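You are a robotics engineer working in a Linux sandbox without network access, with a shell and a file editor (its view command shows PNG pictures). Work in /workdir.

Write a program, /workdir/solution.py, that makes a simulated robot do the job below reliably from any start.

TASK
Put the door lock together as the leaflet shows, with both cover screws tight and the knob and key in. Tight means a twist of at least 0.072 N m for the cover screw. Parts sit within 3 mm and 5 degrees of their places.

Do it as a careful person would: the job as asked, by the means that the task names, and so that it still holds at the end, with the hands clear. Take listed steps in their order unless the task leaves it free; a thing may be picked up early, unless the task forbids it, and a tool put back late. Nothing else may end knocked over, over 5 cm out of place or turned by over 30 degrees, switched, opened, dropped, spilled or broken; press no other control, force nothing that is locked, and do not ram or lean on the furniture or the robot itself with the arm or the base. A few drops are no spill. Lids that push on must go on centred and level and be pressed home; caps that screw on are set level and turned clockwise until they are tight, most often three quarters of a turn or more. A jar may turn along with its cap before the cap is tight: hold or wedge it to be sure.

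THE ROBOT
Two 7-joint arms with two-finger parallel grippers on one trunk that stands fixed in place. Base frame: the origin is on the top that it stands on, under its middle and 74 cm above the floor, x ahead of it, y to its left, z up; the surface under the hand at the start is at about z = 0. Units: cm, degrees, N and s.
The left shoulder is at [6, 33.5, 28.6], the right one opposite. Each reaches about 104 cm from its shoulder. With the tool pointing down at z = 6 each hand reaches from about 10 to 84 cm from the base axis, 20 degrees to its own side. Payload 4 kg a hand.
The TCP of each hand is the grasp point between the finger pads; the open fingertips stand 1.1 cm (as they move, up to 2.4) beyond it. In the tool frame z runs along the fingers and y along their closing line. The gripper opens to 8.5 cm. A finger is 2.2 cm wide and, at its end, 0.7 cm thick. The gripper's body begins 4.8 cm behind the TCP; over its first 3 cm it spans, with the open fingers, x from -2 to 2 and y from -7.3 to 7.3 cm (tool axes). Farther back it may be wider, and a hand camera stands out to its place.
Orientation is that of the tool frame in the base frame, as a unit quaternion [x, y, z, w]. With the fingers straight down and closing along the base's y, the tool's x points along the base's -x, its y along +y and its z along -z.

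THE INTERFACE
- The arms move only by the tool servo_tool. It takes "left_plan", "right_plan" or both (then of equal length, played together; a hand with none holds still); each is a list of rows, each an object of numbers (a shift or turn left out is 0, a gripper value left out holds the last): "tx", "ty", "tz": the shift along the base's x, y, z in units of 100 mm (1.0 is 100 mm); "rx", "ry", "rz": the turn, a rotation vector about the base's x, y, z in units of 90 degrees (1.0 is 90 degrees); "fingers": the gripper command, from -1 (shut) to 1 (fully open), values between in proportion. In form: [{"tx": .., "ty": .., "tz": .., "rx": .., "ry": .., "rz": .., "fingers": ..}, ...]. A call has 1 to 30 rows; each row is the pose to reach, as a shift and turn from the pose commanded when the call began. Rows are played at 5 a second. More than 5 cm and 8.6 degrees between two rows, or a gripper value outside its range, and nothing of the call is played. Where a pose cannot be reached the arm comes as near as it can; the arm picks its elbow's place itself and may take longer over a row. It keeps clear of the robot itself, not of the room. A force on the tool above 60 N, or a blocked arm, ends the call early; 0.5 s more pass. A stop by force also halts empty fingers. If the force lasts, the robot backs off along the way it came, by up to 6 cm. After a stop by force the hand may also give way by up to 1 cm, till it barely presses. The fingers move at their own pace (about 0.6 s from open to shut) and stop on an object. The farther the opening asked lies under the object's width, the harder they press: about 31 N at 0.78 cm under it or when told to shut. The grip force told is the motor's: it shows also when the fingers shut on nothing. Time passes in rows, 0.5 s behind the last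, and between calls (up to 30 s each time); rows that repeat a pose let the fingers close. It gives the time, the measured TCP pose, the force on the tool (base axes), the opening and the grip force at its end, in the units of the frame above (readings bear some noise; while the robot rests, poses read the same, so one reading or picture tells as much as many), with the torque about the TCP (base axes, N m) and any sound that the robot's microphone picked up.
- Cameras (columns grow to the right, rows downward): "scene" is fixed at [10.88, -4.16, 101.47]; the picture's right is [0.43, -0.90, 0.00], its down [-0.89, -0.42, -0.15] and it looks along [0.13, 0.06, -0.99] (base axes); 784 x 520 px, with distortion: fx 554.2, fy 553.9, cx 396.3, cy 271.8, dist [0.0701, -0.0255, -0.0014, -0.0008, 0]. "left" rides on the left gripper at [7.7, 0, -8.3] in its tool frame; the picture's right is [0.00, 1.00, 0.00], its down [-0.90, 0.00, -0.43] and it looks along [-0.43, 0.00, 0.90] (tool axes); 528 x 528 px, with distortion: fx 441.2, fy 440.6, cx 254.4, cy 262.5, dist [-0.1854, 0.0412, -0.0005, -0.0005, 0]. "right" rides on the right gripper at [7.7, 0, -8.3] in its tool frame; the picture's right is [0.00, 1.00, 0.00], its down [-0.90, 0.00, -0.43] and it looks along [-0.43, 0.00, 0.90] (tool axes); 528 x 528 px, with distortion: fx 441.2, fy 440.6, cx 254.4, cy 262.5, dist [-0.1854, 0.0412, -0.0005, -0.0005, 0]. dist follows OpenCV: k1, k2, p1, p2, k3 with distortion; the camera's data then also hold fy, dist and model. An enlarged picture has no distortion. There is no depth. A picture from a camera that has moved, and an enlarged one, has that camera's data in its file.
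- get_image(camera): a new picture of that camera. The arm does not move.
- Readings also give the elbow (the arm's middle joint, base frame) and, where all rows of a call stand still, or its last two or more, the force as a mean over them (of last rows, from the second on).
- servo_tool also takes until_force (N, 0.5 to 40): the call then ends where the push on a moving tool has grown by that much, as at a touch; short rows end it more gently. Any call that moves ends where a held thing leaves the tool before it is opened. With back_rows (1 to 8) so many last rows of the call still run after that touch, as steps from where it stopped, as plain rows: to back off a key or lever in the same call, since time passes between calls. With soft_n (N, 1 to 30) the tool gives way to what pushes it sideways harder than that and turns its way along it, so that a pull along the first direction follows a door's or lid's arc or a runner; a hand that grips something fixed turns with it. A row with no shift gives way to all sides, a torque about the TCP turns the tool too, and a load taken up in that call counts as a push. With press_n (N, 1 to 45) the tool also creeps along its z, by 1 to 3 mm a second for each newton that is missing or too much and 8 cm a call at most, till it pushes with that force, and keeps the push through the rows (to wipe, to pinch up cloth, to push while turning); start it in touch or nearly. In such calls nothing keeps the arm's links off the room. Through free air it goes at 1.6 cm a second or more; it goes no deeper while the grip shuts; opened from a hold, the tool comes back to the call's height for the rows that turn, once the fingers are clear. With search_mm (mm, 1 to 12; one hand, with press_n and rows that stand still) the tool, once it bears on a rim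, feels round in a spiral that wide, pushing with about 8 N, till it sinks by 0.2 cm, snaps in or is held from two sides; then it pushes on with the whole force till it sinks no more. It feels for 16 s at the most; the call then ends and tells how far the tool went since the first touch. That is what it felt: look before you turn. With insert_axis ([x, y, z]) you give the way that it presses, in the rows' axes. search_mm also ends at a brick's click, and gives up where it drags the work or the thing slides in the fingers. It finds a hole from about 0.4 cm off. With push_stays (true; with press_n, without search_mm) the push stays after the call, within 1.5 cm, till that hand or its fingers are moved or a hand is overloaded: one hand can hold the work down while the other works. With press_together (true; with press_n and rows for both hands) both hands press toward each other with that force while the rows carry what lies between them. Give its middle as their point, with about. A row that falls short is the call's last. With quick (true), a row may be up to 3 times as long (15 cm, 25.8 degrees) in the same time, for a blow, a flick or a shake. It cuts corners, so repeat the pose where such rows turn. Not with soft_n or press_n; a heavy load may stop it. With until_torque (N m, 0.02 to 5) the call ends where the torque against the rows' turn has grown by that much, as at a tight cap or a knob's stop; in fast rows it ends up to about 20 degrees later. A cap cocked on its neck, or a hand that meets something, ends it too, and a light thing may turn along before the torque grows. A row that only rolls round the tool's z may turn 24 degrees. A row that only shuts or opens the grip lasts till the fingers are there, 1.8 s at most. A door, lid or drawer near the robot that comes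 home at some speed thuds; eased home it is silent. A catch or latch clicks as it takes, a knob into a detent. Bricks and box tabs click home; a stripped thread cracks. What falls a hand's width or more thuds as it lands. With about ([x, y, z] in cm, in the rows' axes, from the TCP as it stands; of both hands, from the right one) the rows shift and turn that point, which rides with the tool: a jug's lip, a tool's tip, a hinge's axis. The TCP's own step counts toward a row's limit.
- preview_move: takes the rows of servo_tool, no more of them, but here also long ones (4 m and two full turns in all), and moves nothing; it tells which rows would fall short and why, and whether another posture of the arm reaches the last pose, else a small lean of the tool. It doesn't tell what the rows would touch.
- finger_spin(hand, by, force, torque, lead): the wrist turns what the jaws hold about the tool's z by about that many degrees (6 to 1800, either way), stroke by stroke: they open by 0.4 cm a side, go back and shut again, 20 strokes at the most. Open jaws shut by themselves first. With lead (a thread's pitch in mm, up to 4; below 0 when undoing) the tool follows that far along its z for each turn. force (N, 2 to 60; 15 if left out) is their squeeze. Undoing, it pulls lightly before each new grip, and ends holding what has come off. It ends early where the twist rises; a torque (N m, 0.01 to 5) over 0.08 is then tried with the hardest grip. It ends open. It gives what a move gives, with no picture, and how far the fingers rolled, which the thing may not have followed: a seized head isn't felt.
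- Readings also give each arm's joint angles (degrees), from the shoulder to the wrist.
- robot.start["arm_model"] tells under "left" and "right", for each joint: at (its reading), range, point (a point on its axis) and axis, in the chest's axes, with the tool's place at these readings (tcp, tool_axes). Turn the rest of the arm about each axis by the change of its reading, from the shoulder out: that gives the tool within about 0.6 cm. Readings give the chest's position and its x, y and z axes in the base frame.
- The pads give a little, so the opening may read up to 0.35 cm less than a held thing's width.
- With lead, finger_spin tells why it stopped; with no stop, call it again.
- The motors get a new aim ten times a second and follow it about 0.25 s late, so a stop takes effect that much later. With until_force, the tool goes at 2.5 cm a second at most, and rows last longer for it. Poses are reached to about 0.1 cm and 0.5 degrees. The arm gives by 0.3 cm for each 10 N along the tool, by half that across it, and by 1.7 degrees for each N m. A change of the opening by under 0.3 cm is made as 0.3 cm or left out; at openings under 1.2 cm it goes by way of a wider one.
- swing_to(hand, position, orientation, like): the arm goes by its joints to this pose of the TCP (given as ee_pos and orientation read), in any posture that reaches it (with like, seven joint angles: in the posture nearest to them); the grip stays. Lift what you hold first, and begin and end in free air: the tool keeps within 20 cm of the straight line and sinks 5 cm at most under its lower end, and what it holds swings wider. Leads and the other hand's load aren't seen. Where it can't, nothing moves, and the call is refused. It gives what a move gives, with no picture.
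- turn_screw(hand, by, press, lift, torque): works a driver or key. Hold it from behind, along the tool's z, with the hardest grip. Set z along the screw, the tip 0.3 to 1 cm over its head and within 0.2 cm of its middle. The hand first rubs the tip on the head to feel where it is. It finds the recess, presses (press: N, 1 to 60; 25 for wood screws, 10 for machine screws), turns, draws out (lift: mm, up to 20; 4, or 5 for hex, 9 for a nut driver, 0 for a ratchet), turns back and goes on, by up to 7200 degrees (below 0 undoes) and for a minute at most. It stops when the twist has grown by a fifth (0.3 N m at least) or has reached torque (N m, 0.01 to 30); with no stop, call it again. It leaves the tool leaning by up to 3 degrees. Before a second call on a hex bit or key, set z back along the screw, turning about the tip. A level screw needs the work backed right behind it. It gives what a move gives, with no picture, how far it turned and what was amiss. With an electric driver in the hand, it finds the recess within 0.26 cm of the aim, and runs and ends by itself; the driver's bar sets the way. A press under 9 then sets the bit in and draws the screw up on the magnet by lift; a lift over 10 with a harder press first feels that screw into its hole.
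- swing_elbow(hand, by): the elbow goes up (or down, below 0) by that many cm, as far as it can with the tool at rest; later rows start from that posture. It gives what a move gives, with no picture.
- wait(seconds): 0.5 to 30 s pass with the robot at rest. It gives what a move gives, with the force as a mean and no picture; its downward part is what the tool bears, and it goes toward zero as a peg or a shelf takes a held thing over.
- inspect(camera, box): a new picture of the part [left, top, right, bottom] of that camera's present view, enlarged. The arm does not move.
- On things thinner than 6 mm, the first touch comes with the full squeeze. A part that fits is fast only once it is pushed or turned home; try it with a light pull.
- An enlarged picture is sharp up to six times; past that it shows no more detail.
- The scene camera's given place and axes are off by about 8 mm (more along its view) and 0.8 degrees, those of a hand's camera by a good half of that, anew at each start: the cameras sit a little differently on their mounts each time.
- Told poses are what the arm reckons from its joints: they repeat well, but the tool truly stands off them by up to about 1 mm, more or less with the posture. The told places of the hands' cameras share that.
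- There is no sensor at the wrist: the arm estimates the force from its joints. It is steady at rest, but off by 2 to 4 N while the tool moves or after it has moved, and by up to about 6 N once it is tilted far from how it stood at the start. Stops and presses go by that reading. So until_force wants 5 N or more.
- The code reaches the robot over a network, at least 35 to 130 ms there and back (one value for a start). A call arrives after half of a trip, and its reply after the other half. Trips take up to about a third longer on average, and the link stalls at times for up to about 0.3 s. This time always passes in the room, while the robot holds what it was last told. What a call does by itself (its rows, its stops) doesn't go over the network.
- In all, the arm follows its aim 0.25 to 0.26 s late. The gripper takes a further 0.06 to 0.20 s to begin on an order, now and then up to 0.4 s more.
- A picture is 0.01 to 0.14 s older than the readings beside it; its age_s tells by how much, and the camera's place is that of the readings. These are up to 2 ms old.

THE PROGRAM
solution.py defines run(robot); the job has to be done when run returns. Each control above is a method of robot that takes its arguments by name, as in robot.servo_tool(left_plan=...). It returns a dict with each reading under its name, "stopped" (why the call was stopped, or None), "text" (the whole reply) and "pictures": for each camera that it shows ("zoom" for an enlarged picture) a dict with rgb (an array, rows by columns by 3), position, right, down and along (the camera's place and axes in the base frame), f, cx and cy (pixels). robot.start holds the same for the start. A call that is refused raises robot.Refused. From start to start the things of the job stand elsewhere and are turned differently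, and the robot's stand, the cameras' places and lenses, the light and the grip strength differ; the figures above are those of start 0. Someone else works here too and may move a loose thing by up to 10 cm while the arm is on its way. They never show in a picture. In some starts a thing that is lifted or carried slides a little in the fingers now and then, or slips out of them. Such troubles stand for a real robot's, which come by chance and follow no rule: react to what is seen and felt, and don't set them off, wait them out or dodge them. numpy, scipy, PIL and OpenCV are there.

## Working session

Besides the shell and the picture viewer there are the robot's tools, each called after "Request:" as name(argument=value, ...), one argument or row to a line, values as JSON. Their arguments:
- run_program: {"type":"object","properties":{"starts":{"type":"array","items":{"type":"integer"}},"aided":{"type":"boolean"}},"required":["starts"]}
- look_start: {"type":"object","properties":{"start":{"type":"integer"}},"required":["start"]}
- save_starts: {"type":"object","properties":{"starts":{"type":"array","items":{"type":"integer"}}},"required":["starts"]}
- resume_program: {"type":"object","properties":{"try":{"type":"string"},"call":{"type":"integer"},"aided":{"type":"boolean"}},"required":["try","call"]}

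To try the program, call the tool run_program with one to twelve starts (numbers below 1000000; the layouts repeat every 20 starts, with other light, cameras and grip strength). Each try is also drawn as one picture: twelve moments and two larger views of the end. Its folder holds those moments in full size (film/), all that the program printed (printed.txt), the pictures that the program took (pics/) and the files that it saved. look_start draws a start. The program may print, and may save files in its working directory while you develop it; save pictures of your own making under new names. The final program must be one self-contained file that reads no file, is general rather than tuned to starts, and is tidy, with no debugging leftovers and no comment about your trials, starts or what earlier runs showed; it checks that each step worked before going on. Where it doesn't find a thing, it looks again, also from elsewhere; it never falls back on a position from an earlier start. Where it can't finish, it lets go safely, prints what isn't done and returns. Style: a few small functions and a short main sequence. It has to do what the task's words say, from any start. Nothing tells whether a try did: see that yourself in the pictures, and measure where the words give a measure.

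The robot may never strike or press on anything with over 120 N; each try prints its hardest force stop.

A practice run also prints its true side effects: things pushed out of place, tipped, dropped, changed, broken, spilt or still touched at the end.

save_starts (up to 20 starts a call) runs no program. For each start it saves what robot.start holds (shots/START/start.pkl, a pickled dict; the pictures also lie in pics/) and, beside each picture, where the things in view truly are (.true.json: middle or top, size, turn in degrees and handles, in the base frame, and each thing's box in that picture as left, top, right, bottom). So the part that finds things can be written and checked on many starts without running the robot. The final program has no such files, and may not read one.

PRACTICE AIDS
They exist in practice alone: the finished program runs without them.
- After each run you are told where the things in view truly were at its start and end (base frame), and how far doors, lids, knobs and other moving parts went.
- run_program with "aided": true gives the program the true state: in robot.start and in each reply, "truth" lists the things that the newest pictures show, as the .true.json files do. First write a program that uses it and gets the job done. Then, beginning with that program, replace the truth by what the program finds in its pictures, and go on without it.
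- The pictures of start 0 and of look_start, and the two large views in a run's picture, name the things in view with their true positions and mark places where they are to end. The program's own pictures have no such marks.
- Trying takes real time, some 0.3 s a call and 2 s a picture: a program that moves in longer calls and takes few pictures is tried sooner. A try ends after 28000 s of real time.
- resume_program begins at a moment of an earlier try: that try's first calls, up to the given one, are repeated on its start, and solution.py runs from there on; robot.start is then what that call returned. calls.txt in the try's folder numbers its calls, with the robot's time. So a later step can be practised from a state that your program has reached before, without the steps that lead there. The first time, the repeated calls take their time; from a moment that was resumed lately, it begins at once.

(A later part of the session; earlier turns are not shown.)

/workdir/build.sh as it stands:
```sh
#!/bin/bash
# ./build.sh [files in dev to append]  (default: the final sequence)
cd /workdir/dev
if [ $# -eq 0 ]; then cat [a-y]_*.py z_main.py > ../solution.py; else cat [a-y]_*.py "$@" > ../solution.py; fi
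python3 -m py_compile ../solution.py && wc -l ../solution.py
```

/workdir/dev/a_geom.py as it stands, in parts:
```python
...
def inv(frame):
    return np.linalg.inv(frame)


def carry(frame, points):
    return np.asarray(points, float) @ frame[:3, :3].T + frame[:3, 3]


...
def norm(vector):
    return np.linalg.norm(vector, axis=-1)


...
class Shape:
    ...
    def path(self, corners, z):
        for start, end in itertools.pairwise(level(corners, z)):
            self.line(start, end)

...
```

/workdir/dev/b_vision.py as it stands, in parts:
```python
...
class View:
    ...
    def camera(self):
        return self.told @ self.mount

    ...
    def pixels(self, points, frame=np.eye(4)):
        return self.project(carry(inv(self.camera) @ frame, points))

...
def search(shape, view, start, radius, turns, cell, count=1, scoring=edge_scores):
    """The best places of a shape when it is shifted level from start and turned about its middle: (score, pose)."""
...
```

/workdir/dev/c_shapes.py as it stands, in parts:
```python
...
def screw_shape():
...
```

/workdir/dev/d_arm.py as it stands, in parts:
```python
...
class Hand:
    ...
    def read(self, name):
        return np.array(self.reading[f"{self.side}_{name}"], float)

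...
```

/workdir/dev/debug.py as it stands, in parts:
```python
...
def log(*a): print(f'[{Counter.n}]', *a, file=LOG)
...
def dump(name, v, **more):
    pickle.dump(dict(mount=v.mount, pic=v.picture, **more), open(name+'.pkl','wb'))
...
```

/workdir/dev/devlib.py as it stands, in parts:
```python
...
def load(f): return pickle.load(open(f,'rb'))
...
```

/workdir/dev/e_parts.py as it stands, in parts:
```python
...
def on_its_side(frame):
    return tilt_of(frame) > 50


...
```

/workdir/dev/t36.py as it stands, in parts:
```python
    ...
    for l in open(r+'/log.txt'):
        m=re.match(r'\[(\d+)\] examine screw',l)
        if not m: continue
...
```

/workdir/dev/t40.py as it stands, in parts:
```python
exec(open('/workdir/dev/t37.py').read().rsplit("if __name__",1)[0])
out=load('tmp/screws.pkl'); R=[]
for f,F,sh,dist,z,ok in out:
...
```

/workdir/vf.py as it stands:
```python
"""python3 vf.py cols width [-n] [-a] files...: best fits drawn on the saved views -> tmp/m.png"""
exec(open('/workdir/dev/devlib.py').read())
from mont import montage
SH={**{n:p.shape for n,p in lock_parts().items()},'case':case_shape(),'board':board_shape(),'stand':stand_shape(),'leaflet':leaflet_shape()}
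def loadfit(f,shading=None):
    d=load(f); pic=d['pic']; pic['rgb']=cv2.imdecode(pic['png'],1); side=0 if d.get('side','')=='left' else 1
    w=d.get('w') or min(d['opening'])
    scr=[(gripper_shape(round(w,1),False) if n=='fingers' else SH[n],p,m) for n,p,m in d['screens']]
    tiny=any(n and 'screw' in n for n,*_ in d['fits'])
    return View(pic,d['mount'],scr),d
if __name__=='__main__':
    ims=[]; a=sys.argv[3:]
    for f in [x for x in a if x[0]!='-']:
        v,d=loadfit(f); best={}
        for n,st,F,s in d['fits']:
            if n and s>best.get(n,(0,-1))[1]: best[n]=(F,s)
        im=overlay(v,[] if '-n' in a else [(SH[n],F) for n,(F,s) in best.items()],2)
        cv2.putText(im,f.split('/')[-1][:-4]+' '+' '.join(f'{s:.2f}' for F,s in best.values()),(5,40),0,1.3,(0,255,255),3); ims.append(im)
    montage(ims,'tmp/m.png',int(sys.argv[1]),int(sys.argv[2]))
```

```bash
cd /workdir; sed -n '272,$p' runs/043_start13/log.txt | cut -c1-170; cat runs/043_start13/printed.txt | tail -5
```

```text
[440] ===== cover t 688.1
[440] PLAN screw 1 6.32 -23.14 0.16 | 27.5 79.4 -31.3 -> [ 1. 14.] left hold 3 [  2.  -24.    3.8   4.3]
[443] examine screw 1 l 0.70 6.21 -23.17 0.16 | 27.8 79.3 -31.5 0.76
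[445] examine screw 1 l 0.82 6.19 -23.18 0.16 | 27.8 79.3 -31.6 0.77
[447] creep 1.92 True left [ 0.   -0.05  0.08] F [-0.1 -1.2  4.9]
[448] shut 0.88 34.7
[448] pick True w [0.88, 2.24]
[450]   STOP servo_tool stopped in row 5 (left hand): the held thing left the tool; the commanded pose is now the 
[450] DROPPED screw 1 6.11 -23.16 11.88 | 27.9 79.5 -31.6 w 0.0 None
[461] examine screw 1 r 0.65 7.85 -23.19 0.17 | 49.3 71.7 -56.0 0.75
[461] PLAN screw 1 7.85 -23.19 0.17 | 49.3 71.7 -56.0 -> NONE
[465] examine screw 1 r 0.70 7.86 -23.19 0.17 | 49.4 71.7 -56.1 0.79
[465] PLAN screw 1 7.86 -23.19 0.17 | 49.4 71.7 -56.1 -> NONE
[469] examine screw 1 r 0.19 0.20 4.39 -2.99 2.73 | 91.6 40.8 -104.0 NO
[473] examine screw 1 r 0.49 0.50 7.93 -23.18 0.17 | 49.3 71.7 -56.0 0.66
[474] examine screw 1 r 0.14 0.14 -1.47 1.68 2.72 | -0.0 82.7 0.0 NO
[476]  reg  0.00 0.00 0.00 | 0.0 -0.0 -0.0
[477] examine screw 1 r 0.62 7.88 -23.18 0.17 | 50.2 71.4 -57.0 0.73
[477] PLAN screw 1 7.88 -23.18 0.17 | 50.2 71.4 -57.0 -> NONE
[481] examine screw 1 r 0.57 0.57 7.85 -23.20 0.17 | 47.8 72.5 -54.2 0.68
[482] examine screw 1 r 0.20 0.20 -1.39 1.63 2.72 | -0.0 82.7 0.0 NO
[484]  reg  0.00 0.00 0.00 | 0.0 -0.0 -0.0
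[485] examine screw 1 r 0.65 7.84 -23.20 0.17 | 49.7 71.6 -56.4 0.75
[485] PLAN screw 1 7.84 -23.20 0.17 | 49.7 71.6 -56.4 -> NONE
[489] examine screw 1 r 0.60 0.61 7.84 -23.22 0.17 | 50.4 71.3 -57.2 0.72
[490] examine screw 1 r 0.29 0.33 5.82 -52.27 -0.82 | 8.6 82.3 -9.8 NO
[491] examine screw 1 r 0.33 0.33 4.69 -52.14 -0.83 | 8.6 82.3 -9.8 NO
[492] examine screw 1 r 0.29 0.34 9.12 -52.27 -0.82 | 112.7 11.9 -128.0 NO
[494]  reg  0.00 0.00 0.00 | 0.0 -0.0 -0.0
[495] examine screw 1 r 0.59 7.87 -23.17 0.17 | 49.6 71.6 -56.4 0.73
[495] PLAN screw 1 7.87 -23.17 0.17 | 49.6 71.6 -56.4 -> NONE
[499] examine screw 1 r 0.71 7.85 -23.19 0.17 | 49.5 71.7 -56.1 0.78
[499] PLAN screw 1 7.85 -23.19 0.17 | 49.5 71.7 -56.1 -> NONE
[503] examine screw 1 r 0.22 0.39 8.04 -35.05 1.77 | -8.7 82.3 9.9 NO
[504] examine screw 1 r 0.22 0.24 4.41 -2.93 2.73 | 91.6 40.8 -104.0 NO
[508] examine screw 1 r 0.57 0.57 7.86 -23.20 0.17 | 48.0 72.4 -54.4 0.68
[509] examine screw 1 r 0.16 0.13 -1.38 1.40 2.72 | -8.7 82.3 9.9 NO
[511]  reg  0.00 0.00 0.00 | 0.0 -0.0 -0.0
[512] examine screw 1 r 0.54 0.54 7.87 -23.18 0.17 | 49.2 71.8 -55.8 0.70
[512] PLAN screw 1 7.87 -23.18 0.17 | 49.2 71.8 -55.8 -> NONE
[516] examine screw 1 r 0.57 0.57 7.88 -23.21 0.17 | 47.9 72.4 -54.4 0.69
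[517] examine screw 1 r 0.18 0.18 -1.39 1.70 2.72 | -0.0 82.7 0.0 NO
[518] examine screw 1 r 0.44 0.44 2.32 -34.88 1.77 | 118.9 0.1 -135.1 NO
[520]  reg  0.00 0.00 0.00 | 0.0 -0.0 -0.0
[521] examine screw 1 r 0.60 7.86 -23.19 0.17 | 49.7 71.6 -56.5 0.73
[521] PLAN screw 1 7.86 -23.19 0.17 | 49.7 71.6 -56.5 -> NONE
[525] examine screw 1 r 0.60 0.62 7.87 -23.22 0.17 | 51.3 70.8 -58.3 0.71
[526] examine screw 1 r 0.30 0.36 6.18 -52.34 -0.82 | 8.6 82.3 -9.8 NO
[527] examine screw 1 r 0.28 0.28 9.35 -52.21 -0.82 | 112.7 11.9 -128.0 NO
[529]  reg  0.00 0.00 0.00 | 0.0 -0.0 -0.0
[530] examine screw 1 r 0.62 7.86 -23.18 0.17 | 49.7 71.6 -56.5 0.74
[530] PLAN screw 1 7.86 -23.18 0.17 | 49.7 71.6 -56.5 -> NONE
[534] examine screw 1 r 0.67 7.86 -23.19 0.17 | 49.4 71.7 -56.0 0.77
[534] PLAN screw 1 7.86 -23.19 0.17 | 49.4 71.7 -56.0 -> NONE
[534] unfinished screw1 Unfinished('the screw 1 could not be picked up')
unfinished screw1 Unfinished('the screw 1 could not be picked up')
```

View /workdir/runs/043_start13/film.png

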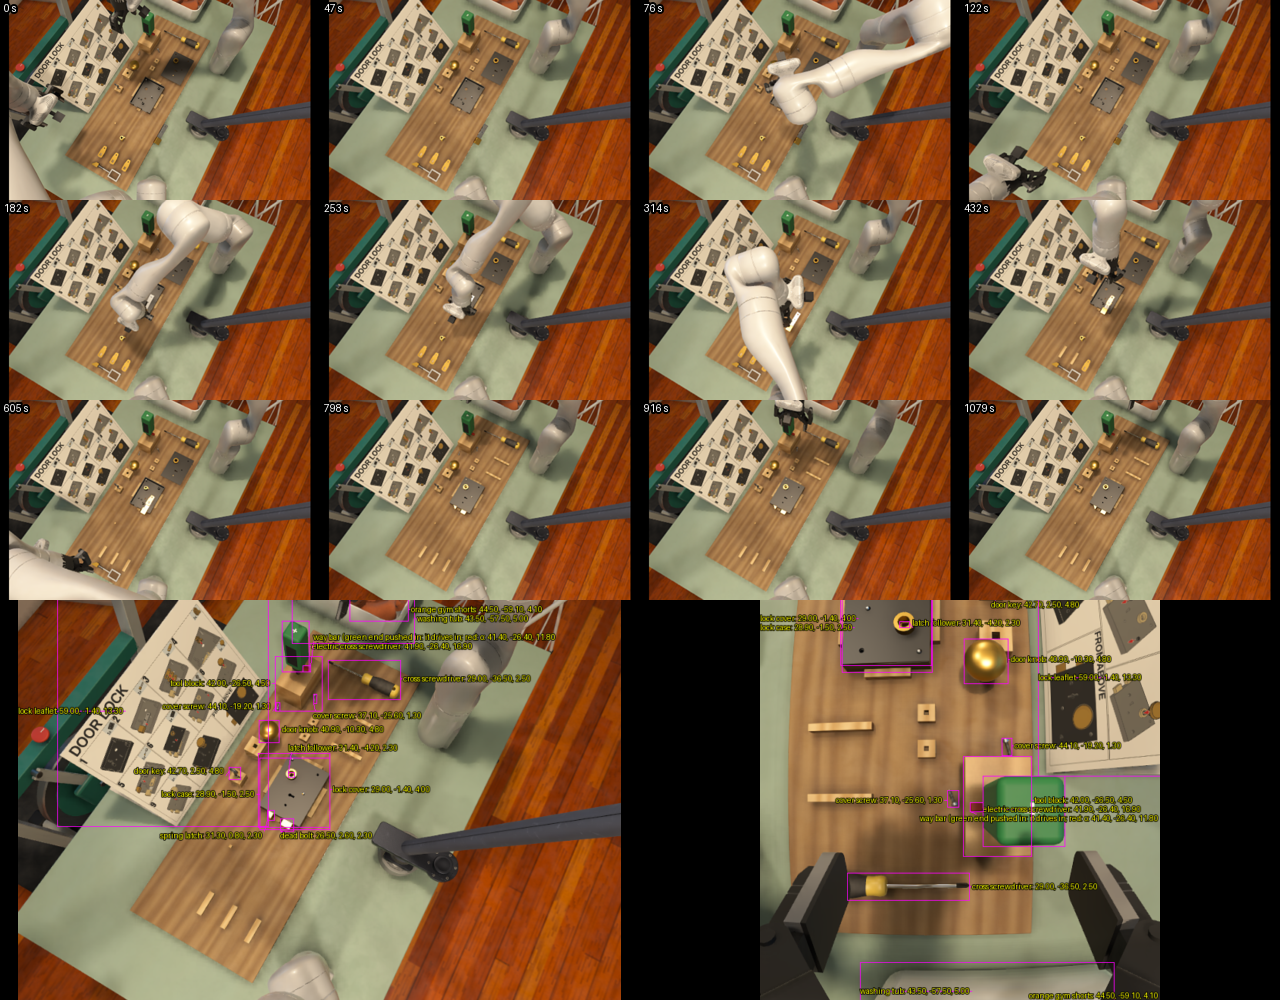

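```bash
cd /workdir; cat dev/t24.py; grep -n "=====" runs/043_start19/log.txt | tail -2; awk '/===== cover/{f=1} f' runs/043_start19/log.txt | cut -c1-150 | grep -v " reg " | head -90
```

```text
exec(open('/workdir/dev/t10.py').read().split("if __name__")[0])
def restore(f):
    st=load(f); r=FakeRobot(0); r.start=st['start']; b=Bench(r); by={**{t.name:t for t in b.things},None:None}
    st['things'].setdefault('leaflet',st['things']['board'])
    for t in b.things: t.frame,t.holder=st['things'][t.name][0],by[st['things'][t.name][1]]
    return b
def show(b,n,tag=''):
    p=b.parts[n]; t=time.time(); m=next_move(b,p)
    print(tag,n,(inv(b.case.pose)@p.pose)[:2,3].round(1),m and (m.goal[:2,3].round(1),m.hand.side,[id(x) for x in p.holds].index(id(m.hold)),np.round([m.yaw,m.lean,m.opening,m.cost],1)),round(time.time()-t,1))
if __name__=='__main__':
    b=restore('runs/030_start2/state_cover.pkl'); show(b,'screw 1'); show(b,'screw 2')
    b=restore('runs/030_start5/state_screw1.pkl'); show(b,'screw 2')
    b=restore('runs/030_start7/state_follower.pkl'); show(b,'latch')
    b=restore('runs/030_start4/state_findingtheparts.pkl'); show(b,'dead bolt'); b.parts['dead bolt'].frame=pose((-16.58,6.75,-1.05),125); show(b,'dead bolt')
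    for n in list(b.parts)[1:]: show(b,n); b.parts[n].frame=b.parts[n].seat
272:[369] ===== cover t 479.7
307:[440] ===== screw1 t 604.9
[369] ===== cover t 479.7
[369] PLAN screw 1 1.83 11.68 0.16 | -30.5 78.6 34.6 -> [ 1.3 14.7] right hold 0 [223.7   0.    2.5   3.3]
[377] examine screw 1 r 0.74 1.95 11.79 0.16 | -29.5 78.9 33.5 0.83
[379] examine screw 1 r 0.05 0.08 1.95 11.79 0.16 | -29.5 78.9 33.5 NO
[379] pick False w [3.0, 2.67]
[388] examine screw 1 l 0.32 0.32 -1.41 1.83 2.73 | 1.0 82.6 -1.1 NO
[392] examine screw 1 l 0.67 7.08 17.15 0.17 | -35.6 77.0 40.5 0.81
[392] PLAN screw 1 7.08 17.15 0.17 | -35.6 77.0 40.5 -> [0.  4.5] left hold 0 [51.  42.7  1.8  3.6]
[396] examine screw 1 l 0.75 7.24 17.21 0.17 | -35.3 77.1 40.2 0.85
[398] examine screw 1 l 0.69 7.25 17.23 0.17 | -35.9 76.9 40.8 0.79
[400]   STOP servo_tool stopped in row 8 (left hand): the force on the tool changed by as much as was asked; the c
[400] creep 1.98 False left [0.03 0.11 0.41] F [-0.8  1.8  0. ]
[401] shut 0.0 36.0
[403] pick False w [1.8, 2.67]
[403] PLAN screw 1 7.25 17.23 0.17 | -35.9 76.9 40.8 -> [-7. 23.] right hold 2 [161.4   0.    3.8   3.8]
[411] examine screw 1 r 0.26 0.57 9.06 16.61 0.17 | -110.9 14.4 126.3 0.73
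[411] pick False w [1.8, 3.75]
[411] PLAN screw 1 9.06 16.61 0.17 | -110.9 14.4 126.3 -> [0.  4.5] right hold 0 [165.8  42.6   1.8   2.3]
[416] examine screw 1 r 0.63 9.08 16.60 0.17 | -110.9 14.5 126.2 0.74
[418] examine screw 1 r 0.67 0.67 9.09 16.65 0.17 | -110.5 15.1 125.8 0.69
[420]   STOP servo_tool stopped in row 9 (right hand): the force on the tool changed by as much as was asked; the 
[420] creep 2.00 False left [ 0.14 -0.03  0.3 ] F [1.1 1.2 2.5]
[421] shut 0.87 45.1
[421] pick True w [1.8, 0.87]
[425] measure 0.42 (7: 0.74) 0.35 hand 0.06 0.08 0.13 | 3.0 -0.0 -1.3  off -0.12 -0.10 3.08 | 0.3 4.1 158.9 w 0.87
[429] measure 0.41 (7: 0.78) 0.54 hand -0.02 -0.06 -0.04 | -1.1 0.1 0.5  off 0.04 -0.05 3.11 | -0.2 -1.2 160.4 w 0.87
[432] measure 0.50 (7: 0.73) 0.51 hand 0.00 0.00 -0.00 | -0.6 -0.0 0.3  off 0.03 0.07 1.58 | -0.5 -1.5 160.7 w 0.87
[434] creep 0.75 True left [-0.04  0.06 -0.02] F [-0.9 -1.8  5.1]
[436] measure 0.45 (7: 0.53) 0.34 hand 0.02 0.02 0.04 | 1.7 -0.0 -0.7  off -0.06 0.00 0.84 | 0.5 2.9 159.5 w 0.87
[440] examine screw 1 r 0.89 (4: 0.89) 0.20 -0.02 4.53 1.26 | 0.6 -0.8 159.5 0.89
[440] ===== screw1 t 604.9
[440] PLAN screw 2 19.01 -2.27 0.15 | 115.8 6.2 -131.6 -> [-5. 23.] right hold 0 [-173.3    0.     2.5    3.3]
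[443] examine screw 2 r 0.56 0.56 19.01 -2.27 0.15 | 115.8 6.2 -131.6 NO
[443] pick False w [1.8, 2.49]
[449] examine screw 2 r 0.30 0.30 -1.38 1.83 2.73 | 0.5 82.6 -0.4 NO
[450] examine screw 2 r 0.30 0.30 1.53 8.90 2.62 | 35.0 77.3 -39.6 NO
[454] examine screw 2 r 0.55 0.56 18.97 -2.40 0.15 | -118.7 0.5 134.7 NO
[462] examine screw 2 l 0.25 0.25 -1.28 1.44 2.73 | -7.6 82.4 8.8 NO
[463] examine screw 2 l 0.60 0.60 18.99 -2.56 0.15 | 113.5 10.6 -128.9 NO
[478] examine screw 2 l 0.26 0.26 -1.46 1.78 2.73 | 1.0 82.6 -1.1 NO
[490] examine screw 2 r 0.57 0.57 19.02 -2.55 0.15 | -118.7 0.5 134.7 NO
[491] examine screw 2 r 0.26 0.26 -1.51 1.72 2.73 | 0.5 82.6 -0.4 NO
[495] examine screw 2 r 0.19 0.19 -1.41 1.67 2.73 | 0.5 82.6 -0.4 NO
[496] examine screw 2 r 0.56 0.56 19.08 -2.41 0.15 | -118.7 0.5 134.7 NO
[497] examine screw 2 r 0.18 0.21 4.40 -2.94 2.73 | 92.0 40.4 -104.4 NO
[501] examine screw 2 r 0.30 0.34 3.41 -51.69 -0.83 | 9.2 82.3 -10.3 NO
[502] examine screw 2 r 0.16 0.26 7.57 -52.67 -0.82 | -112.4 12.3 127.6 NO
[510] examine screw 2 l 0.24 0.23 -1.17 1.53 2.73 | -7.6 82.4 8.8 NO
[511] examine screw 2 l 0.64 0.64 19.23 -2.51 0.15 | 113.5 10.6 -128.9 NO
[512] examine screw 2 l 0.12 0.18 4.35 -1.96 2.73 | -105.3 23.6 119.5 NO
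[516] examine screw 2 l 0.22 0.20 -1.38 1.63 2.73 | -7.6 82.4 8.8 NO
[524] examine screw 2 r 0.21 0.23 -1.44 1.31 2.73 | -8.2 82.3 9.4 NO
[525] examine screw 2 r 0.00 0.00 -25.45 -26.69 -0.83 | 106.5 22.1 -120.8 NO
[539] unfinished screw2 Unfinished('the screw 2 was not found')
```

```bash
cd /workdir; cat dev/c_shapes.py | sed -n '60,191p'
```

```text
    shape.loop(outline, 0.3)
    shape.slab(outline, 0, 0.3)
    shape.ring(0, 0, 0.3, 0.3)
    shape.loop(rectangle(-0.5, 0.5, 2.4, 3.6), 0.3)
    return shape


def follower_shape():
    shape = Shape(0.08)
    shape.post(0, 0, 0.7, 0, 0.35, rims=[0])
    shape.post(0, 0, 0.9, 0.35, 2.15, rims=[0.35, 2.15])
    shape.post(0, 0, 0.7, 2.15, 2.45, rims=[2.15, 2.45])
    shape.loop(rectangle(-0.435, 0.435, -0.435, 0.435), 2.45)
    for x in (-1.16, 0.66):
        shape.prism(rectangle(x, x + 0.5, -0.94, -0.31), 0.35, 1.05)
    return shape


def latch_shape():
    shape = Shape(0.15)
    shape.prism(rectangle(-1.86, 1.86, -2.37, 2.37), 0, 0.98, solid=False)
    shape.prism(rectangle(-1.34, 1.34, -1.82, 1.82), 0, 0.98, solid=False)
    for sides in [(-1.86, -1.34, -2.37, 2.37), (1.34, 1.86, -2.37, 2.37),
                  (-1.86, 1.86, -2.37, -1.82), (-1.86, 1.86, 1.82, 2.37)]:
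        shape.slab(rectangle(*sides), 0, 0.98)
    shape.tube((0, 2.37, 0.62), (0, 5.6, 0.62), 0.34)
    shape.slab(rectangle(-0.23, 0.23, 2.37, 5.7), 0.39, 0.85)
    shape.slab(rectangle(-0.5, 0.5, 5.8, 8.2), 0.1, 1.15)
    shape.prism([(-0.85, 8.2), (0.85, 8.2), (0.85, 9.56), (-0.56, 11), (-0.85, 11)], 0, 1.7)
    return shape


def cover_shape():
    shape = Shape(0.2)
    shape.prism(rectangle(-5.5, 5.5, -7.5, 7.5), 0, PLATE)
    for hole in (*SCREW_HOLES, PIVOT, CORNER_PIN):
        shape.ring(*hole, 0.3, PLATE)
    shape.post(*HUB, 1.29, PLATE, 1.37, rims=[PLATE, 1.37])
    shape.ring(*HUB, 0.73, 1.37)
    x, y = KEYHOLE
    shape.loop([*np.roll(circle(x, y, 0.345), 9, axis=0)[:19], (x - 1.18, y + 0.21), (x - 1.18, y - 0.21)], PLATE)
    return shape


def screw_shape():
    shape = Shape(0.06)
    shape.ring(0, 0, 0.165, 0)
    shape.post(0, 0, 0.235, 0.125, 1.8, rims=[0.125])
    shape.post(0, 0, 0.425, 1.8, 2.1, rims=[1.8])
    shape.ring(0, 0, 0.36, 2.2)
    shape.slab(circle(0, 0, 0.36, 10), 2.1, 2.2)
    shape.slab(circle(0, 0, 0.165, 10), 0, 0.125)
    return shape


def knob_shape():
    shape = Shape(0.12)
    shape.prism(rectangle(-0.4, 0.4, -0.4, 0.4), 0, 3.26)
    shape.post(0, 0, 1.1, 3.26, 3.6, rims=[3.26])
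    shape.slab(circle(0, 0, 0.8, 10), 3.6, 4.4)
    shape.ball((0, 0, 6), (2.4, 2.4, 1.7))
    return shape


def spindle_shape():
    """The end of the knob's square spindle, as far as the hand that holds the knob sees it."""
    shape, corners = Shape(0.04), rectangle(-0.4, 0.4, -0.4, 0.4)
    shape.loop(corners, 0)
    for x, y in corners:
        shape.line((x, y, 0), (x, y, 1))
    shape.slab(corners, 0, 1.5)
    return shape


def key_shape():
    shape = Shape(0.1)
    shape.post(0, 0, 0.3, 0, 4.9, rims=[0])
    shape.post(0, 0, 0.46, 2.5, 2.8, rims=[2.5, 2.8])
    bow = [(x, 0, z) for x, z in circle(0, 6.05, 1.05)]
    for start, end in itertools.pairwise(bow + bow[:1]):
        shape.tube(start, end, 0.21)
        shape.solid(np.r_[np.add(start, 0.18 * np.eye(3)), np.subtract(end, 0.18 * np.eye(3))])
    return shape


def driver_shape():
    """The electric driver, with the tip of its bit at the origin."""
    shape = Shape(0.2)
    corners = rectangle(-1.42, 1.42, -1.42, 1.42)
    for corner, following in itertools.pairwise(corners + corners[:1]):
        shape.tube((*corner, 11.85), (*corner, 21.32), 0.68)
        for z in (11.85, 21.32):
            shape.tube((*corner, z), (*following, z), 0.68)
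    waist = rectangle(-2.07, 2.07, -1.42, 1.42) + rectangle(-1.42, 1.42, -2.07, 2.07)
    shape.solid(np.r_[level(corners, 11.25), level(waist, 11.85), level(waist, 21.32), level(corners, 21.98)])
    shape.loop(rectangle(-0.52, 0.52, -0.125, 0.125), 22)
    shape.loop(rectangle(-0.125, 0.125, -0.52, 0.52), 22)
    shape.post(0, 0, 1.4, 8.6, 11.2)
    shape.loop(rectangle(-3.05, 2.1, -0.39, 0.39), 9.8)
    shape.slab(rectangle(-3.05, 2.1, -0.39, 0.39), 9.8, 10.6)
    shape.post(0, 0, 0.3, 0.6, 8.6, rims=[0.6])
    shape.slab(circle(0, 0, 0.1, 4), 0, 0.6)
    return shape


def board_shape():
    """The table and the board around the case, with its chocks, rests and holders and the spare screwdriver."""
    shape = Shape(1.5)
    blocks = [(-13.5, 18.5, -42, 42, 0), (-6.75, -5.55, -4, 4, 1), (5.55, 6.75, -4, 4, 1), (-3, 3, -8.75, -7.55, 1),
              (-0.7, 1.1, 7.55, 8.75, 1), (11.5, 15.5, -6.5, -2.5, 3.5), (11.85, 15.06, 2.5, 5.5, 2.7),
              (9.5, 16.5, -30.25, -19.75, 7), (3.9, 6.1, -19.1, -16.9, 1.26), (3.9, 6.1, -14.6, -12.4, 1.26),
              (-11, -1, -26.5, -12.5, 1.2), (6.1, 6.9, 18.6, 19.4, 0.7), (-11.5, 0, -36.7, -33.3, 3.2),
              (0, 10.2, -35.4, -34.6, 1.6), (-40, 40, -60, 60, -1)]
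    blocks += [(x - 0.6, x + 0.6, 29.9, 35.5, 0.8) for x in (-8, -1.8, 4.4)]
    for *sides, top in blocks:
        shape.slab(rectangle(*sides), -3, top)
    return shape


def leaflet_shape():
    """The room that the leaflet on its stand may take up behind the board."""
    shape = Shape(1.5)
    shape.solid(np.r_[level(rectangle(20.45, 40, -23, 23), -1), level(rectangle(38.5, 40, -23, 23), 26)])
    return shape


def stand_shape():
    """The robot's camera post and the feet of its arms."""
    shape = Shape(1.5)
    for x, y in ((0, 0), (6, 33.5), (6, -33.5)):
        shape.slab(circle(x, y, 5.5, 10), 0, 30)
    return shape
```

```bash
cd /workdir; ls runs/043_start19/fits | grep -E "^(443|454|463|490|511)"; python3 vf.py 3 420 -n runs/043_start19/fits/{443,454,463,490,511}_ex0.pkl; grep -n "screw" runs/043_start19/log.txt | head -8 | cut -c1-150; grep -n "def colour_scores" -A22 dev/b_vision.py
```

```text
443_ex0.pkl
454_ex0.pkl
463_ex0.pkl
490_ex0.pkl
511_ex0.pkl
8:[49] examine screw 1 l 0.66 1.83 11.68 0.16 | -30.5 78.6 34.6 0.81
9:[50] examine screw 2 l 0.66 0.66 19.01 -2.27 0.15 | 115.8 6.2 -131.6 0.65
10:[51] examine screw 2 l 0.25 0.25 -17.11 9.25 -0.84 | -59.6 66.5 67.7 NO
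273:[369] PLAN screw 1 1.83 11.68 0.16 | -30.5 78.6 34.6 -> [ 1.3 14.7] right hold 0 [223.7   0.    2.5   3.3]
274:[377] examine screw 1 r 0.74 1.95 11.79 0.16 | -29.5 78.9 33.5 0.83
275:[379] examine screw 1 r 0.05 0.08 1.95 11.79 0.16 | -29.5 78.9 33.5 NO
277:[388] examine screw 1 l 0.32 0.32 -1.41 1.83 2.73 | 1.0 82.6 -1.1 NO
278:[392] examine screw 1 l 0.67 7.08 17.15 0.17 | -35.6 77.0 40.5 0.81
153:def colour_scores(shape, view, frames, cells, cell):
154-    """How well a small steel shape stands out from the ground at each of the frames, for each level shift."""
155-    middle, eye, rim = carry(frames[0], shape.middle), view.camera[:3, 3], int((shape.radius + 0.6) / cell)
156-    pixels, patch = view.pixels(level_grid(middle, cells + rim, cell)), level_grid(middle, rim, cell)
157-    sharp = cv2.blur(view.rgb, (max(1, round(cell * view.scale(middle))) | 1,) * 2)
158-    rgb = cv2.remap(sharp, pixels.astype(np.float32), None, cv2.INTER_LINEAR, borderMode=cv2.BORDER_REPLICATE)
159-    light = rgb.mean(axis=2, keepdims=True) + 15
160-    tint = np.float32(np.dstack([rgb / light * 100, 16 * np.log(light)]))
161-    grounds = [median_filter(tint, round(6 / cell), mode="nearest", axes=axis) for axis in (0, 1)]
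162-    odd, grey = norm(tint - grounds).min(axis=0) ** 2, np.clip((60 - tint[..., 0] + tint[..., 2]) / 25, 0, 1)
163-    odd, scores = grey * odd / (odd + 30), []
164-    for frame in frames:
165-        inside, close, around = (shape.hides(carry(inv(frame), patch.reshape(-1, 3)), carry(inv(frame), eye), margin)
166-                                 .reshape(patch.shape[:2]) for margin in (-0.03, 0.1, 0.5))
167-        ring = around & ~close
168-        scores.append(cv2.filter2D(odd, -1, np.float32(inside / inside.sum() - 1.3 * ring / ring.sum())))
169-    return (np.array(scores) * view.shows(pixels))[:, rim:-rim, rim:-rim]
170-
171-
172-def search(shape, view, start, radius, turns, cell, count=1, scoring=edge_scores):
173-    """The best places of a shape when it is shifted level from start and turned about its middle: (score, pose)."""
174-    middle, cells = carry(start, shape.middle), int(np.ceil(radius / cell))
175-    frames = [pose(middle, turn) @ shift(*-middle) @ start for turn in turns]
```

View /workdir/tmp/m.png

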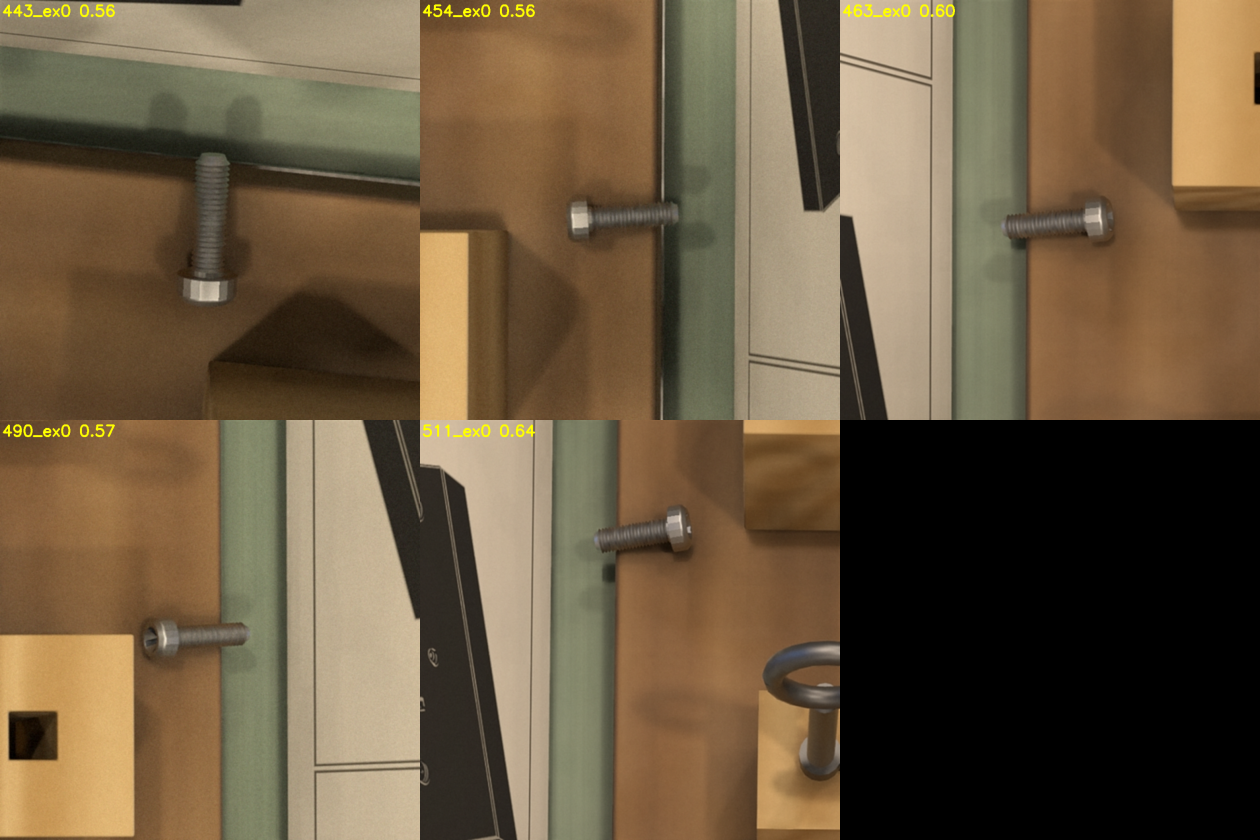

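```bash
cd /workdir; cat dev/t45.py; sed -n 1,152p dev/b_vision.py; ls runs | wc -l; du -sh runs
```

```text
"""python3 dev/t45.py state.pkl part fits...: examine again on saved views"""
import sys,os; A=sys.argv[1:]; sys.argv=['x']
exec(open('/workdir/dev/t24.py').read().rsplit("if __name__",1)[0])
exec(open('/workdir/vf.py').read().split("if __name__")[0].replace("exec(open('/workdir/dev/devlib.py').read())",""))
b=restore(A[0]); p=b.parts[A[1]]; p.frame=None
for t in b.things:
    if t.name[:5]=='lever' and t.frame is not None and t.frame[1,3]<1: t.frame=t.seat
for f in A[2:]:
    v,d=loadfit(f); b.case.pose=d['case']; b.look=lambda *a:v
    SHP={id(s):n for n,s in SH.items()}; v.screens=[(({t.name:t.shape for t in b.things}.get(SHP.get(id(s)),s)),q,m) for s,q,m in v.screens]
    F,s=examine(b,b.hands[0],p,d['fits'][int(os.environ.get('K',1))][1],1.0)
    print(f[-11:],None if F is None else as_six(inv(b.case.pose)@F).round(2),round(s,2))


# ---------------------------------------------------------------- seeing

def in_sight(points, eye, screens, shape):
    """The numbers of those points (base frame) of a shape that no other of the screens hides from the eye."""
    keep = np.arange(len(points))
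    for screen, place, margin in screens:
        if screen is not shape:
            keep = keep[~screen.hides(carry(inv(place), points[keep]), carry(inv(place), eye), margin)]
    return keep


class View:
    """One picture, with its camera and the things known to stand in the way."""

    def __init__(self, picture, mount=np.eye(4), screens=()):
        self.picture, self.mount, self.screens = picture, mount, list(screens)
        self.told = np.eye(4)
        self.told[:3] = np.c_[picture["right"], picture["down"], picture["along"], picture["position"]]
        self.focal = np.array([picture["f"], picture.get("fy", picture["f"])])
        self.centre = np.array([picture["cx"], picture["cy"]])
        self.lens = picture.get("dist")
        self.rgb = picture["rgb"]
        self.size = np.array(self.rgb.shape[1::-1])
        smooth = cv2.GaussianBlur(self.rgb.astype(np.float32), (0, 0), 0.9)
        self.slopes = [cv2.Sobel(smooth, cv2.CV_32F, *d, ksize=3, scale=1 / 8) for d in ((1, 0), (0, 1))]
        self.noise = float(np.median(norm(self.slopes[0])))
        self.by_direction = None

    @property
    def camera(self):
        return self.told @ self.mount

    def turned_by(self, frame):
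        """The same picture in a world that is moved by this frame and has nothing in the way."""
        other = copy.copy(self)
        other.told, other.screens = frame @ self.told, []
        return other

    def ignore_known_edges(self):
        """Wipes the edges of the things that are known to be there from what later searches go by."""
        unknown = np.ones(self.rgb.shape[:2], np.uint8)
        for shape, place, _ in self.screens:
            radius = round(0.16 * self.scale(place[:3, 3]))
            for pixel in self.edges(shape, place)[1].round().astype(int).tolist():
                cv2.circle(unknown, pixel, radius, 0, -1)
        self.by_direction = [strength * unknown for strength in self.direction_maps()]

    def pixels(self, points, frame=np.eye(4)):
        return self.project(carry(inv(self.camera) @ frame, points))

    def project(self, points):
        flat = points[..., :2] / np.maximum(points[..., 2:], 0.1)
        if self.lens is not None:
            k1, k2, p1, p2, _ = self.lens
            x, y = flat[..., 0], flat[..., 1]
            r2 = np.minimum(x * x + y * y, 1.2)
            grow = 1 + k1 * r2 + k2 * r2 * r2
            flat = np.stack([x * grow + 2 * p1 * x * y + p2 * (r2 + 2 * x * x),
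                             y * grow + 2 * p2 * x * y + p1 * (r2 + 2 * y * y)], axis=-1)
        return flat * self.focal + self.centre

    def scale(self, point):
        """Pixels to a cm at this point."""
        return self.focal[0] / max(carry(inv(self.camera), point)[2], 1.0)

    def shows(self, pixels, border=3):
        return ((pixels > border) & (pixels < self.size - 1 - border)).all(axis=-1)

    def edges(self, shape, frame, whole=False):
        """The shape's visible edge points (own frame), their pixels, their normals and their numbers."""
        eye = carry(inv(frame), self.camera[:3, 3])
        points, tangents = shape.all_edges(eye)
        at = self.pixels(points, frame)
        along = self.pixels(points + 0.01 * tangents, frame) - at
        keep = np.flatnonzero((whole | self.shows(at)) & (norm(along) > 0.003 * self.scale(frame[:3, 3])))
        keep = keep[~shape.hides(points[keep], eye)]
        if not whole:
            keep = keep[in_sight(carry(frame, points[keep]), self.camera[:3, 3], self.screens, shape)]
        along = along[keep] / norm(along[keep])[:, None]
        return points[keep], at[keep], np.c_[-along[:, 1], along[:, 0]], keep

    def strength(self, slope):
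        slope = np.maximum(slope - 1.5 * self.noise, 0)
        return slope / (slope + 4.0)

    def nearest_edges(self, at, normals, reach):
        """For each pixel the offset along its normal to the best edge within reach, and that edge's strength."""
        if not len(at):
            return np.zeros(0), np.zeros(0)
        offsets = np.arange(-np.ceil(reach) - 1, np.ceil(reach) + 1.1, 0.5)
        grid = (at[:, None] + offsets[:, None] * normals[:, None]).astype(np.float32)
        gx, gy = (cv2.remap(g, grid, None, cv2.INTER_CUBIC) for g in self.slopes)
        nx, ny = normals[:, 0, None, None], normals[:, 1, None, None]
        across, along = norm(gx * nx + gy * ny), norm(gy * nx - gx * ny)
        left, middle, right = across[:, :-2], across[:, 1:-1], across[:, 2:]
        worth = self.strength(middle - 1.5 * along[:, 1:-1]) * (middle >= left) * (middle > right)
        best = (worth * np.exp(-1.5 * (offsets[1:-1] / reach) ** 2)).argmax(axis=1)
        left, middle, right, worth = (a[np.arange(len(at)), best] for a in (left, middle, right, worth))
        fine = np.clip(0.25 * (right - left) / np.maximum(2 * middle - left - right, 1e-6), -0.25, 0.25)
        return offsets[1 + best] + fine, worth

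    def direction_maps(self):
        """Edge strength in each of twelve directions."""
        if self.by_direction is None:
            gx, gy = self.slopes
            xx, xy, yy = (gx * gx).sum(2), (gx * gy).sum(2), (gy * gy).sum(2)
            double = np.arctan2(2 * xy, xx - yy)
            strength = self.strength(np.sqrt(np.hypot(xx - yy, 2 * xy)))
            self.by_direction = [strength * np.exp(4 * (np.cos(double - k * np.pi / 6) - 1)).astype(np.float32)
                                 for k in range(12)]
        return self.by_direction


def balance(normals):
    """Weights for edge points that keep the most common direction from outvoting the others."""
    double = (normals @ (1, 1j)) ** 2
    weights = np.exp(3 * np.outer(double, double[::len(double) // 60 + 1].conj()).real).sum(axis=1) ** -0.6
    return weights / weights.sum()


def level_grid(middle, cells, cell):
    steps = cell * np.arange(-cells, cells + 1)
    return np.stack(np.broadcast_arrays(middle[0] + steps[:, None], middle[1] + steps, middle[2]), axis=-1)


def edge_scores(shape, view, frames, cells, cell):
    """How well the picture's edges fit the shape at each of the frames, for each level shift."""
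    middle, eye = carry(frames[0], shape.middle), view.camera[:3, 3]
    outlines = [view.edges(shape, frame, whole=cells * cell > 3) for frame in frames]
    scores = np.zeros((len(frames), 2 * cells + 1, 2 * cells + 1), np.float32)
    if min(len(points) for points, *_ in outlines) < 8:
        return scores
    middle[2], patterns = np.median(carry(frames[0], outlines[0][0])[:, 2]), []
    for frame, (points, _, normals, _) in zip(frames, outlines):
        some = np.linspace(0, len(points) - 1, min(len(points), 120)).astype(int)
        rays = carry(frame, points[some]) - eye
        flat = np.clip((eye - middle + rays * (middle[2] - eye[2]) / np.minimum(rays[:, 2:], -0.1))[:, :2], -20, 20)
        patterns.append(((flat / cell).round().astype(int), normals[some]))
    rim = max(np.abs(spots).max() for spots, _ in patterns)
    grid = view.pixels(level_grid(middle, cells + rim, cell)).astype(np.float32)
    spread = np.ones((2 * round(0.6 * cell * view.scale(middle)) + 1,) * 2, np.uint8)
    maps = np.array([cv2.remap(cv2.dilate(m, spread), grid, None, cv2.INTER_LINEAR) for m in view.direction_maps()])
    maps -= 0.8 * maps.mean(axis=0)
    for score, (spots, normals) in zip(scores, patterns):
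        ways = (heading(normals.T) / 15).round().astype(int) % 12
        for (i, j), way, weight in zip(spots + rim, ways, np.float32(balance(normals))):
            score += weight * maps[way, i:i + len(score), j:j + len(score)]
    return scores


101
9.0G	runs
```

```bash
cd /workdir; ./build.sh; cat vf.py | head -30; cat > dev/t46.py <<'EOF'
"""collect all lying-screw fits with features"""
import sys,os,glob,re; sys.argv=['x']
exec(open('/workdir/dev/t24.py').read().rsplit("if __name__",1)[0])
exec(open('/workdir/vf.py').read().split("if __name__")[0].replace("exec(open('/workdir/dev/devlib.py').read())",""))
S=screw_shape(); out=[]
for d in sorted(glob.glob('runs/0[3-4][0-9]_*')):
    if not os.path.exists(d+'/log.txt'): continue
    for l in open(d+'/log.txt'):
        m=re.match(r'\[(\d+)\] examine screw',l)
        if not m: continue
        f=f'{d}/fits/{int(m[1]):03d}_ex0.pkl'
        if not os.path.exists(f): continue
        dd=pickle.load(open(f,'rb'))
        fits=[x for x in dd['fits'] if x[0] and x[0].startswith('screw') and on_its_side(x[2])]
        if not fits: continue
        _,_,F,s=max(fits,key=lambda x:x[3])
        if s<0.33: continue
        out.append((f,F,s,l.split()[-1],(inv(dd['case'])@F)[:3,3]))
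print(len(out), sum(o[3]=='NO' for o in out)); pickle.dump(out,open('tmp/screws.pkl','wb'))
EOF
python3 dev/t46.py
```

```text
1889 ../solution.py
"""python3 vf.py cols width [-n] [-a] files...: best fits drawn on the saved views -> tmp/m.png"""
exec(open('/workdir/dev/devlib.py').read())
from mont import montage
SH={**{n:p.shape for n,p in lock_parts().items()},'case':case_shape(),'board':board_shape(),'stand':stand_shape(),'leaflet':leaflet_shape()}
def loadfit(f,shading=None):
    d=load(f); pic=d['pic']; pic['rgb']=cv2.imdecode(pic['png'],1); side=0 if d.get('side','')=='left' else 1
    w=d.get('w') or min(d['opening'])
    scr=[(gripper_shape(round(w,1),False) if n=='fingers' else SH[n],p,m) for n,p,m in d['screens']]
    tiny=any(n and 'screw' in n for n,*_ in d['fits'])
    return View(pic,d['mount'],scr),d
if __name__=='__main__':
    ims=[]; a=sys.argv[3:]
    for f in [x for x in a if x[0]!='-']:
        v,d=loadfit(f); best={}
        for n,st,F,s in d['fits']:
            if n and s>best.get(n,(0,-1))[1]: best[n]=(F,s)
        im=overlay(v,[] if '-n' in a else [(SH[n],F) for n,(F,s) in best.items()],2)
        cv2.putText(im,f.split('/')[-1][:-4]+' '+' '.join(f'{s:.2f}' for F,s in best.values()),(5,40),0,1.3,(0,255,255),3); ims.append(im)
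    montage(ims,'tmp/m.png',int(sys.argv[1]),int(sys.argv[2]))
787 298
```

```bash
cd /workdir; cat > dev/t47.py <<'EOF'
import sys,os,glob,re; sys.argv=['x']
exec(open('/workdir/dev/t24.py').read().rsplit("if __name__",1)[0])
exec(open('/workdir/vf.py').read().split("if __name__")[0].replace("exec(open('/workdir/dev/devlib.py').read())",""))
S=screw_shape(); out=[]
for f,F,s,res,pos in load('tmp/screws.pkl'):
    v,d=loadfit(f); v.screens=[]
    (score,_),=search(S,v,F,0.08,[0],0.08,1,colour_scores)
    eye=carry(inv(F),v.camera[:3,3]); u=np.r_[eye[:2]/norm(eye[:2]),0]; w=np.array([-u[1],u[0],0])
    z=np.arange(-0.6,2.8,0.0125); t=np.arange(-0.8,0.801,0.0125)
    P=t[:,None,None]*w+z[None,:,None]*np.array([0,0,1.])+np.sqrt(np.maximum(0.235**2-t**2,0))[:,None,None]*u
    im=cv2.remap(v.rgb,v.pixels(P,F).astype(np.float32),None,cv2.INTER_LINEAR)
    out.append((f,s,score,res,pos,v.scale(F[:3,3]),im))
pickle.dump(out,open('tmp/screws2.pkl','wb'))
EOF
time python3 dev/t47.py; cat > dev/t48.py <<'EOF'
import pickle,numpy as np,cv2
D=pickle.load(open('tmp/screws2.pkl','rb'))
z=np.arange(-0.6,2.8,0.0125); t=np.arange(-0.8,0.801,0.0125)
acc=0
for f,s,sc,res,pos,scale,im in D:
    if res!='NO':
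        g=np.log(im.mean(2)+10)[abs(t)<0.15][:,(z>0.25)&(z<1.55)].mean(0); g=g-cv2.GaussianBlur(g[None],(0,0),8)[0]
        acc=acc+abs(np.fft.rfft(g*np.hanning(len(g)),512))
fr=np.fft.rfftfreq(512,0.0125); print([(round(a,1),round(b,1)) for a,b in zip(fr[:130:4],acc[:130:4])])
print(np.percentile([d[5] for d in D],[0,10,50,90,100]))
EOF
python3 dev/t48.py
```

```text
[(np.float64(0.0), np.float64(22.2)), (np.float64(0.6), np.float64(32.6)), (np.float64(1.2), np.float64(51.4)), (np.float64(1.9), np.float64(83.2)), (np.float64(2.5), np.float64(124.9)), (np.float64(3.1), np.float64(142.4)), (np.float64(3.8), np.float64(127.7)), (np.float64(4.4), np.float64(114.2)), (np.float64(5.0), np.float64(124.7)), (np.float64(5.6), np.float64(129.0)), (np.float64(6.2), np.float64(112.8)), (np.float64(6.9), np.float64(99.5)), (np.float64(7.5), np.float64(102.8)), (np.float64(8.1), np.float64(102.3)), (np.float64(8.8), np.float64(108.5)), (np.float64(9.4), np.float64(106.7)), (np.float64(10.0), np.float64(90.5)), (np.float64(10.6), np.float64(91.1)), (np.float64(11.2), np.float64(151.1)), (np.float64(11.9), np.float64(449.4)), (np.float64(12.5), np.float64(648.9)), (np.float64(13.1), np.float64(443.1)), (np.float64(13.8), np.float64(136.3)), (np.float64(14.4), np.float64(72.1)), (np.float64(15.0), np.float64(59.2)), (np.float64(15.6), np.float64(55.7)), (np.float64(16.2), np.float64(51.5)), (np.float64(16.9), np.float64(46.8)), (np.float64(17.5), np.float64(45.6)), (np.float64(18.1), np.float64(40.2)), (np.float64(18.8), np.float64(32.9)), (np.float64(19.4), np.float64(31.6)), (np.float64(20.0), np.float64(31.6))]
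[ 48.08041083  54.02384999  62.37814996 158.44237562 203.07611424]
real	0m27.846s
user	0m26.683s
sys	0m1.178s
```

```bash
cd /workdir; cat > dev/t48.py <<'EOF'
import pickle,numpy as np,cv2
D=pickle.load(open('tmp/screws2.pkl','rb'))
z=np.arange(-0.6,2.8,0.0125); t=np.arange(-0.8,0.801,0.0125)
R=[]
fr=np.fft.rfftfreq(512,0.0125)
for f,s,sc,res,pos,scale,im in D:
    g=im.mean(2)[abs(t)<0.15][:,(z>0.25)&(z<1.55)].mean(0); g=np.diff(g)
    p=abs(np.fft.rfft(g*np.hanning(len(g)),512))**2
    R.append(p[abs(fr-12.5)<1.3].sum()/p[(fr>1)&(fr<25)].sum())
R=np.array(R); ok=np.array([d[3]!='NO' for d in D]); sc=np.array([d[5] for d in D])
print('acc far',np.percentile(R[ok&(sc<80)],[0,2,5,10,25,50,90]).round(2)); print('acc near',np.percentile(R[ok&(sc>=80)],[0,2,5,10,25,50,90]).round(2))
print('rej',np.percentile(R[~ok],[10,50,75,85,90,95,100]).round(2))
def sheet(idx,name):
    ims=[]
    for i in idx:
        im=cv2.resize(D[i][6][:,:,::-1],(176,84)); im=np.vstack([im,np.zeros((14,176,3),np.uint8)])
        cv2.putText(im,f'{D[i][1]:.2f} c{D[i][2]:.2f} t{R[i]:.2f} {D[i][5]:.0f} {"" if ok[i] else "NO"}',(1,95),0,0.38,(0,255,255),1); ims.append(im)
    while len(ims)%7: ims.append(0*ims[0])
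    cv2.imwrite(name,np.vstack([np.hstack(ims[i:i+7]) for i in range(0,len(ims),7)]))
a=[i for i in np.argsort(-R) if not ok[i]][:35]; b=[i for i in np.argsort(R) if ok[i]][:21]; c=[i for i in np.argsort([-d[1] for d in D]) if not ok[i] and i not in a][:14]
sheet(a+b+c,'tmp/m.png')
EOF
python3 dev/t48.py
```

```text
acc far [0.02 0.06 0.11 0.15 0.29 0.56 0.89]
acc near [0.02 0.12 0.22 0.36 0.53 0.71 0.87]
rej [0.05 0.13 0.21 0.26 0.29 0.37 0.94]
```

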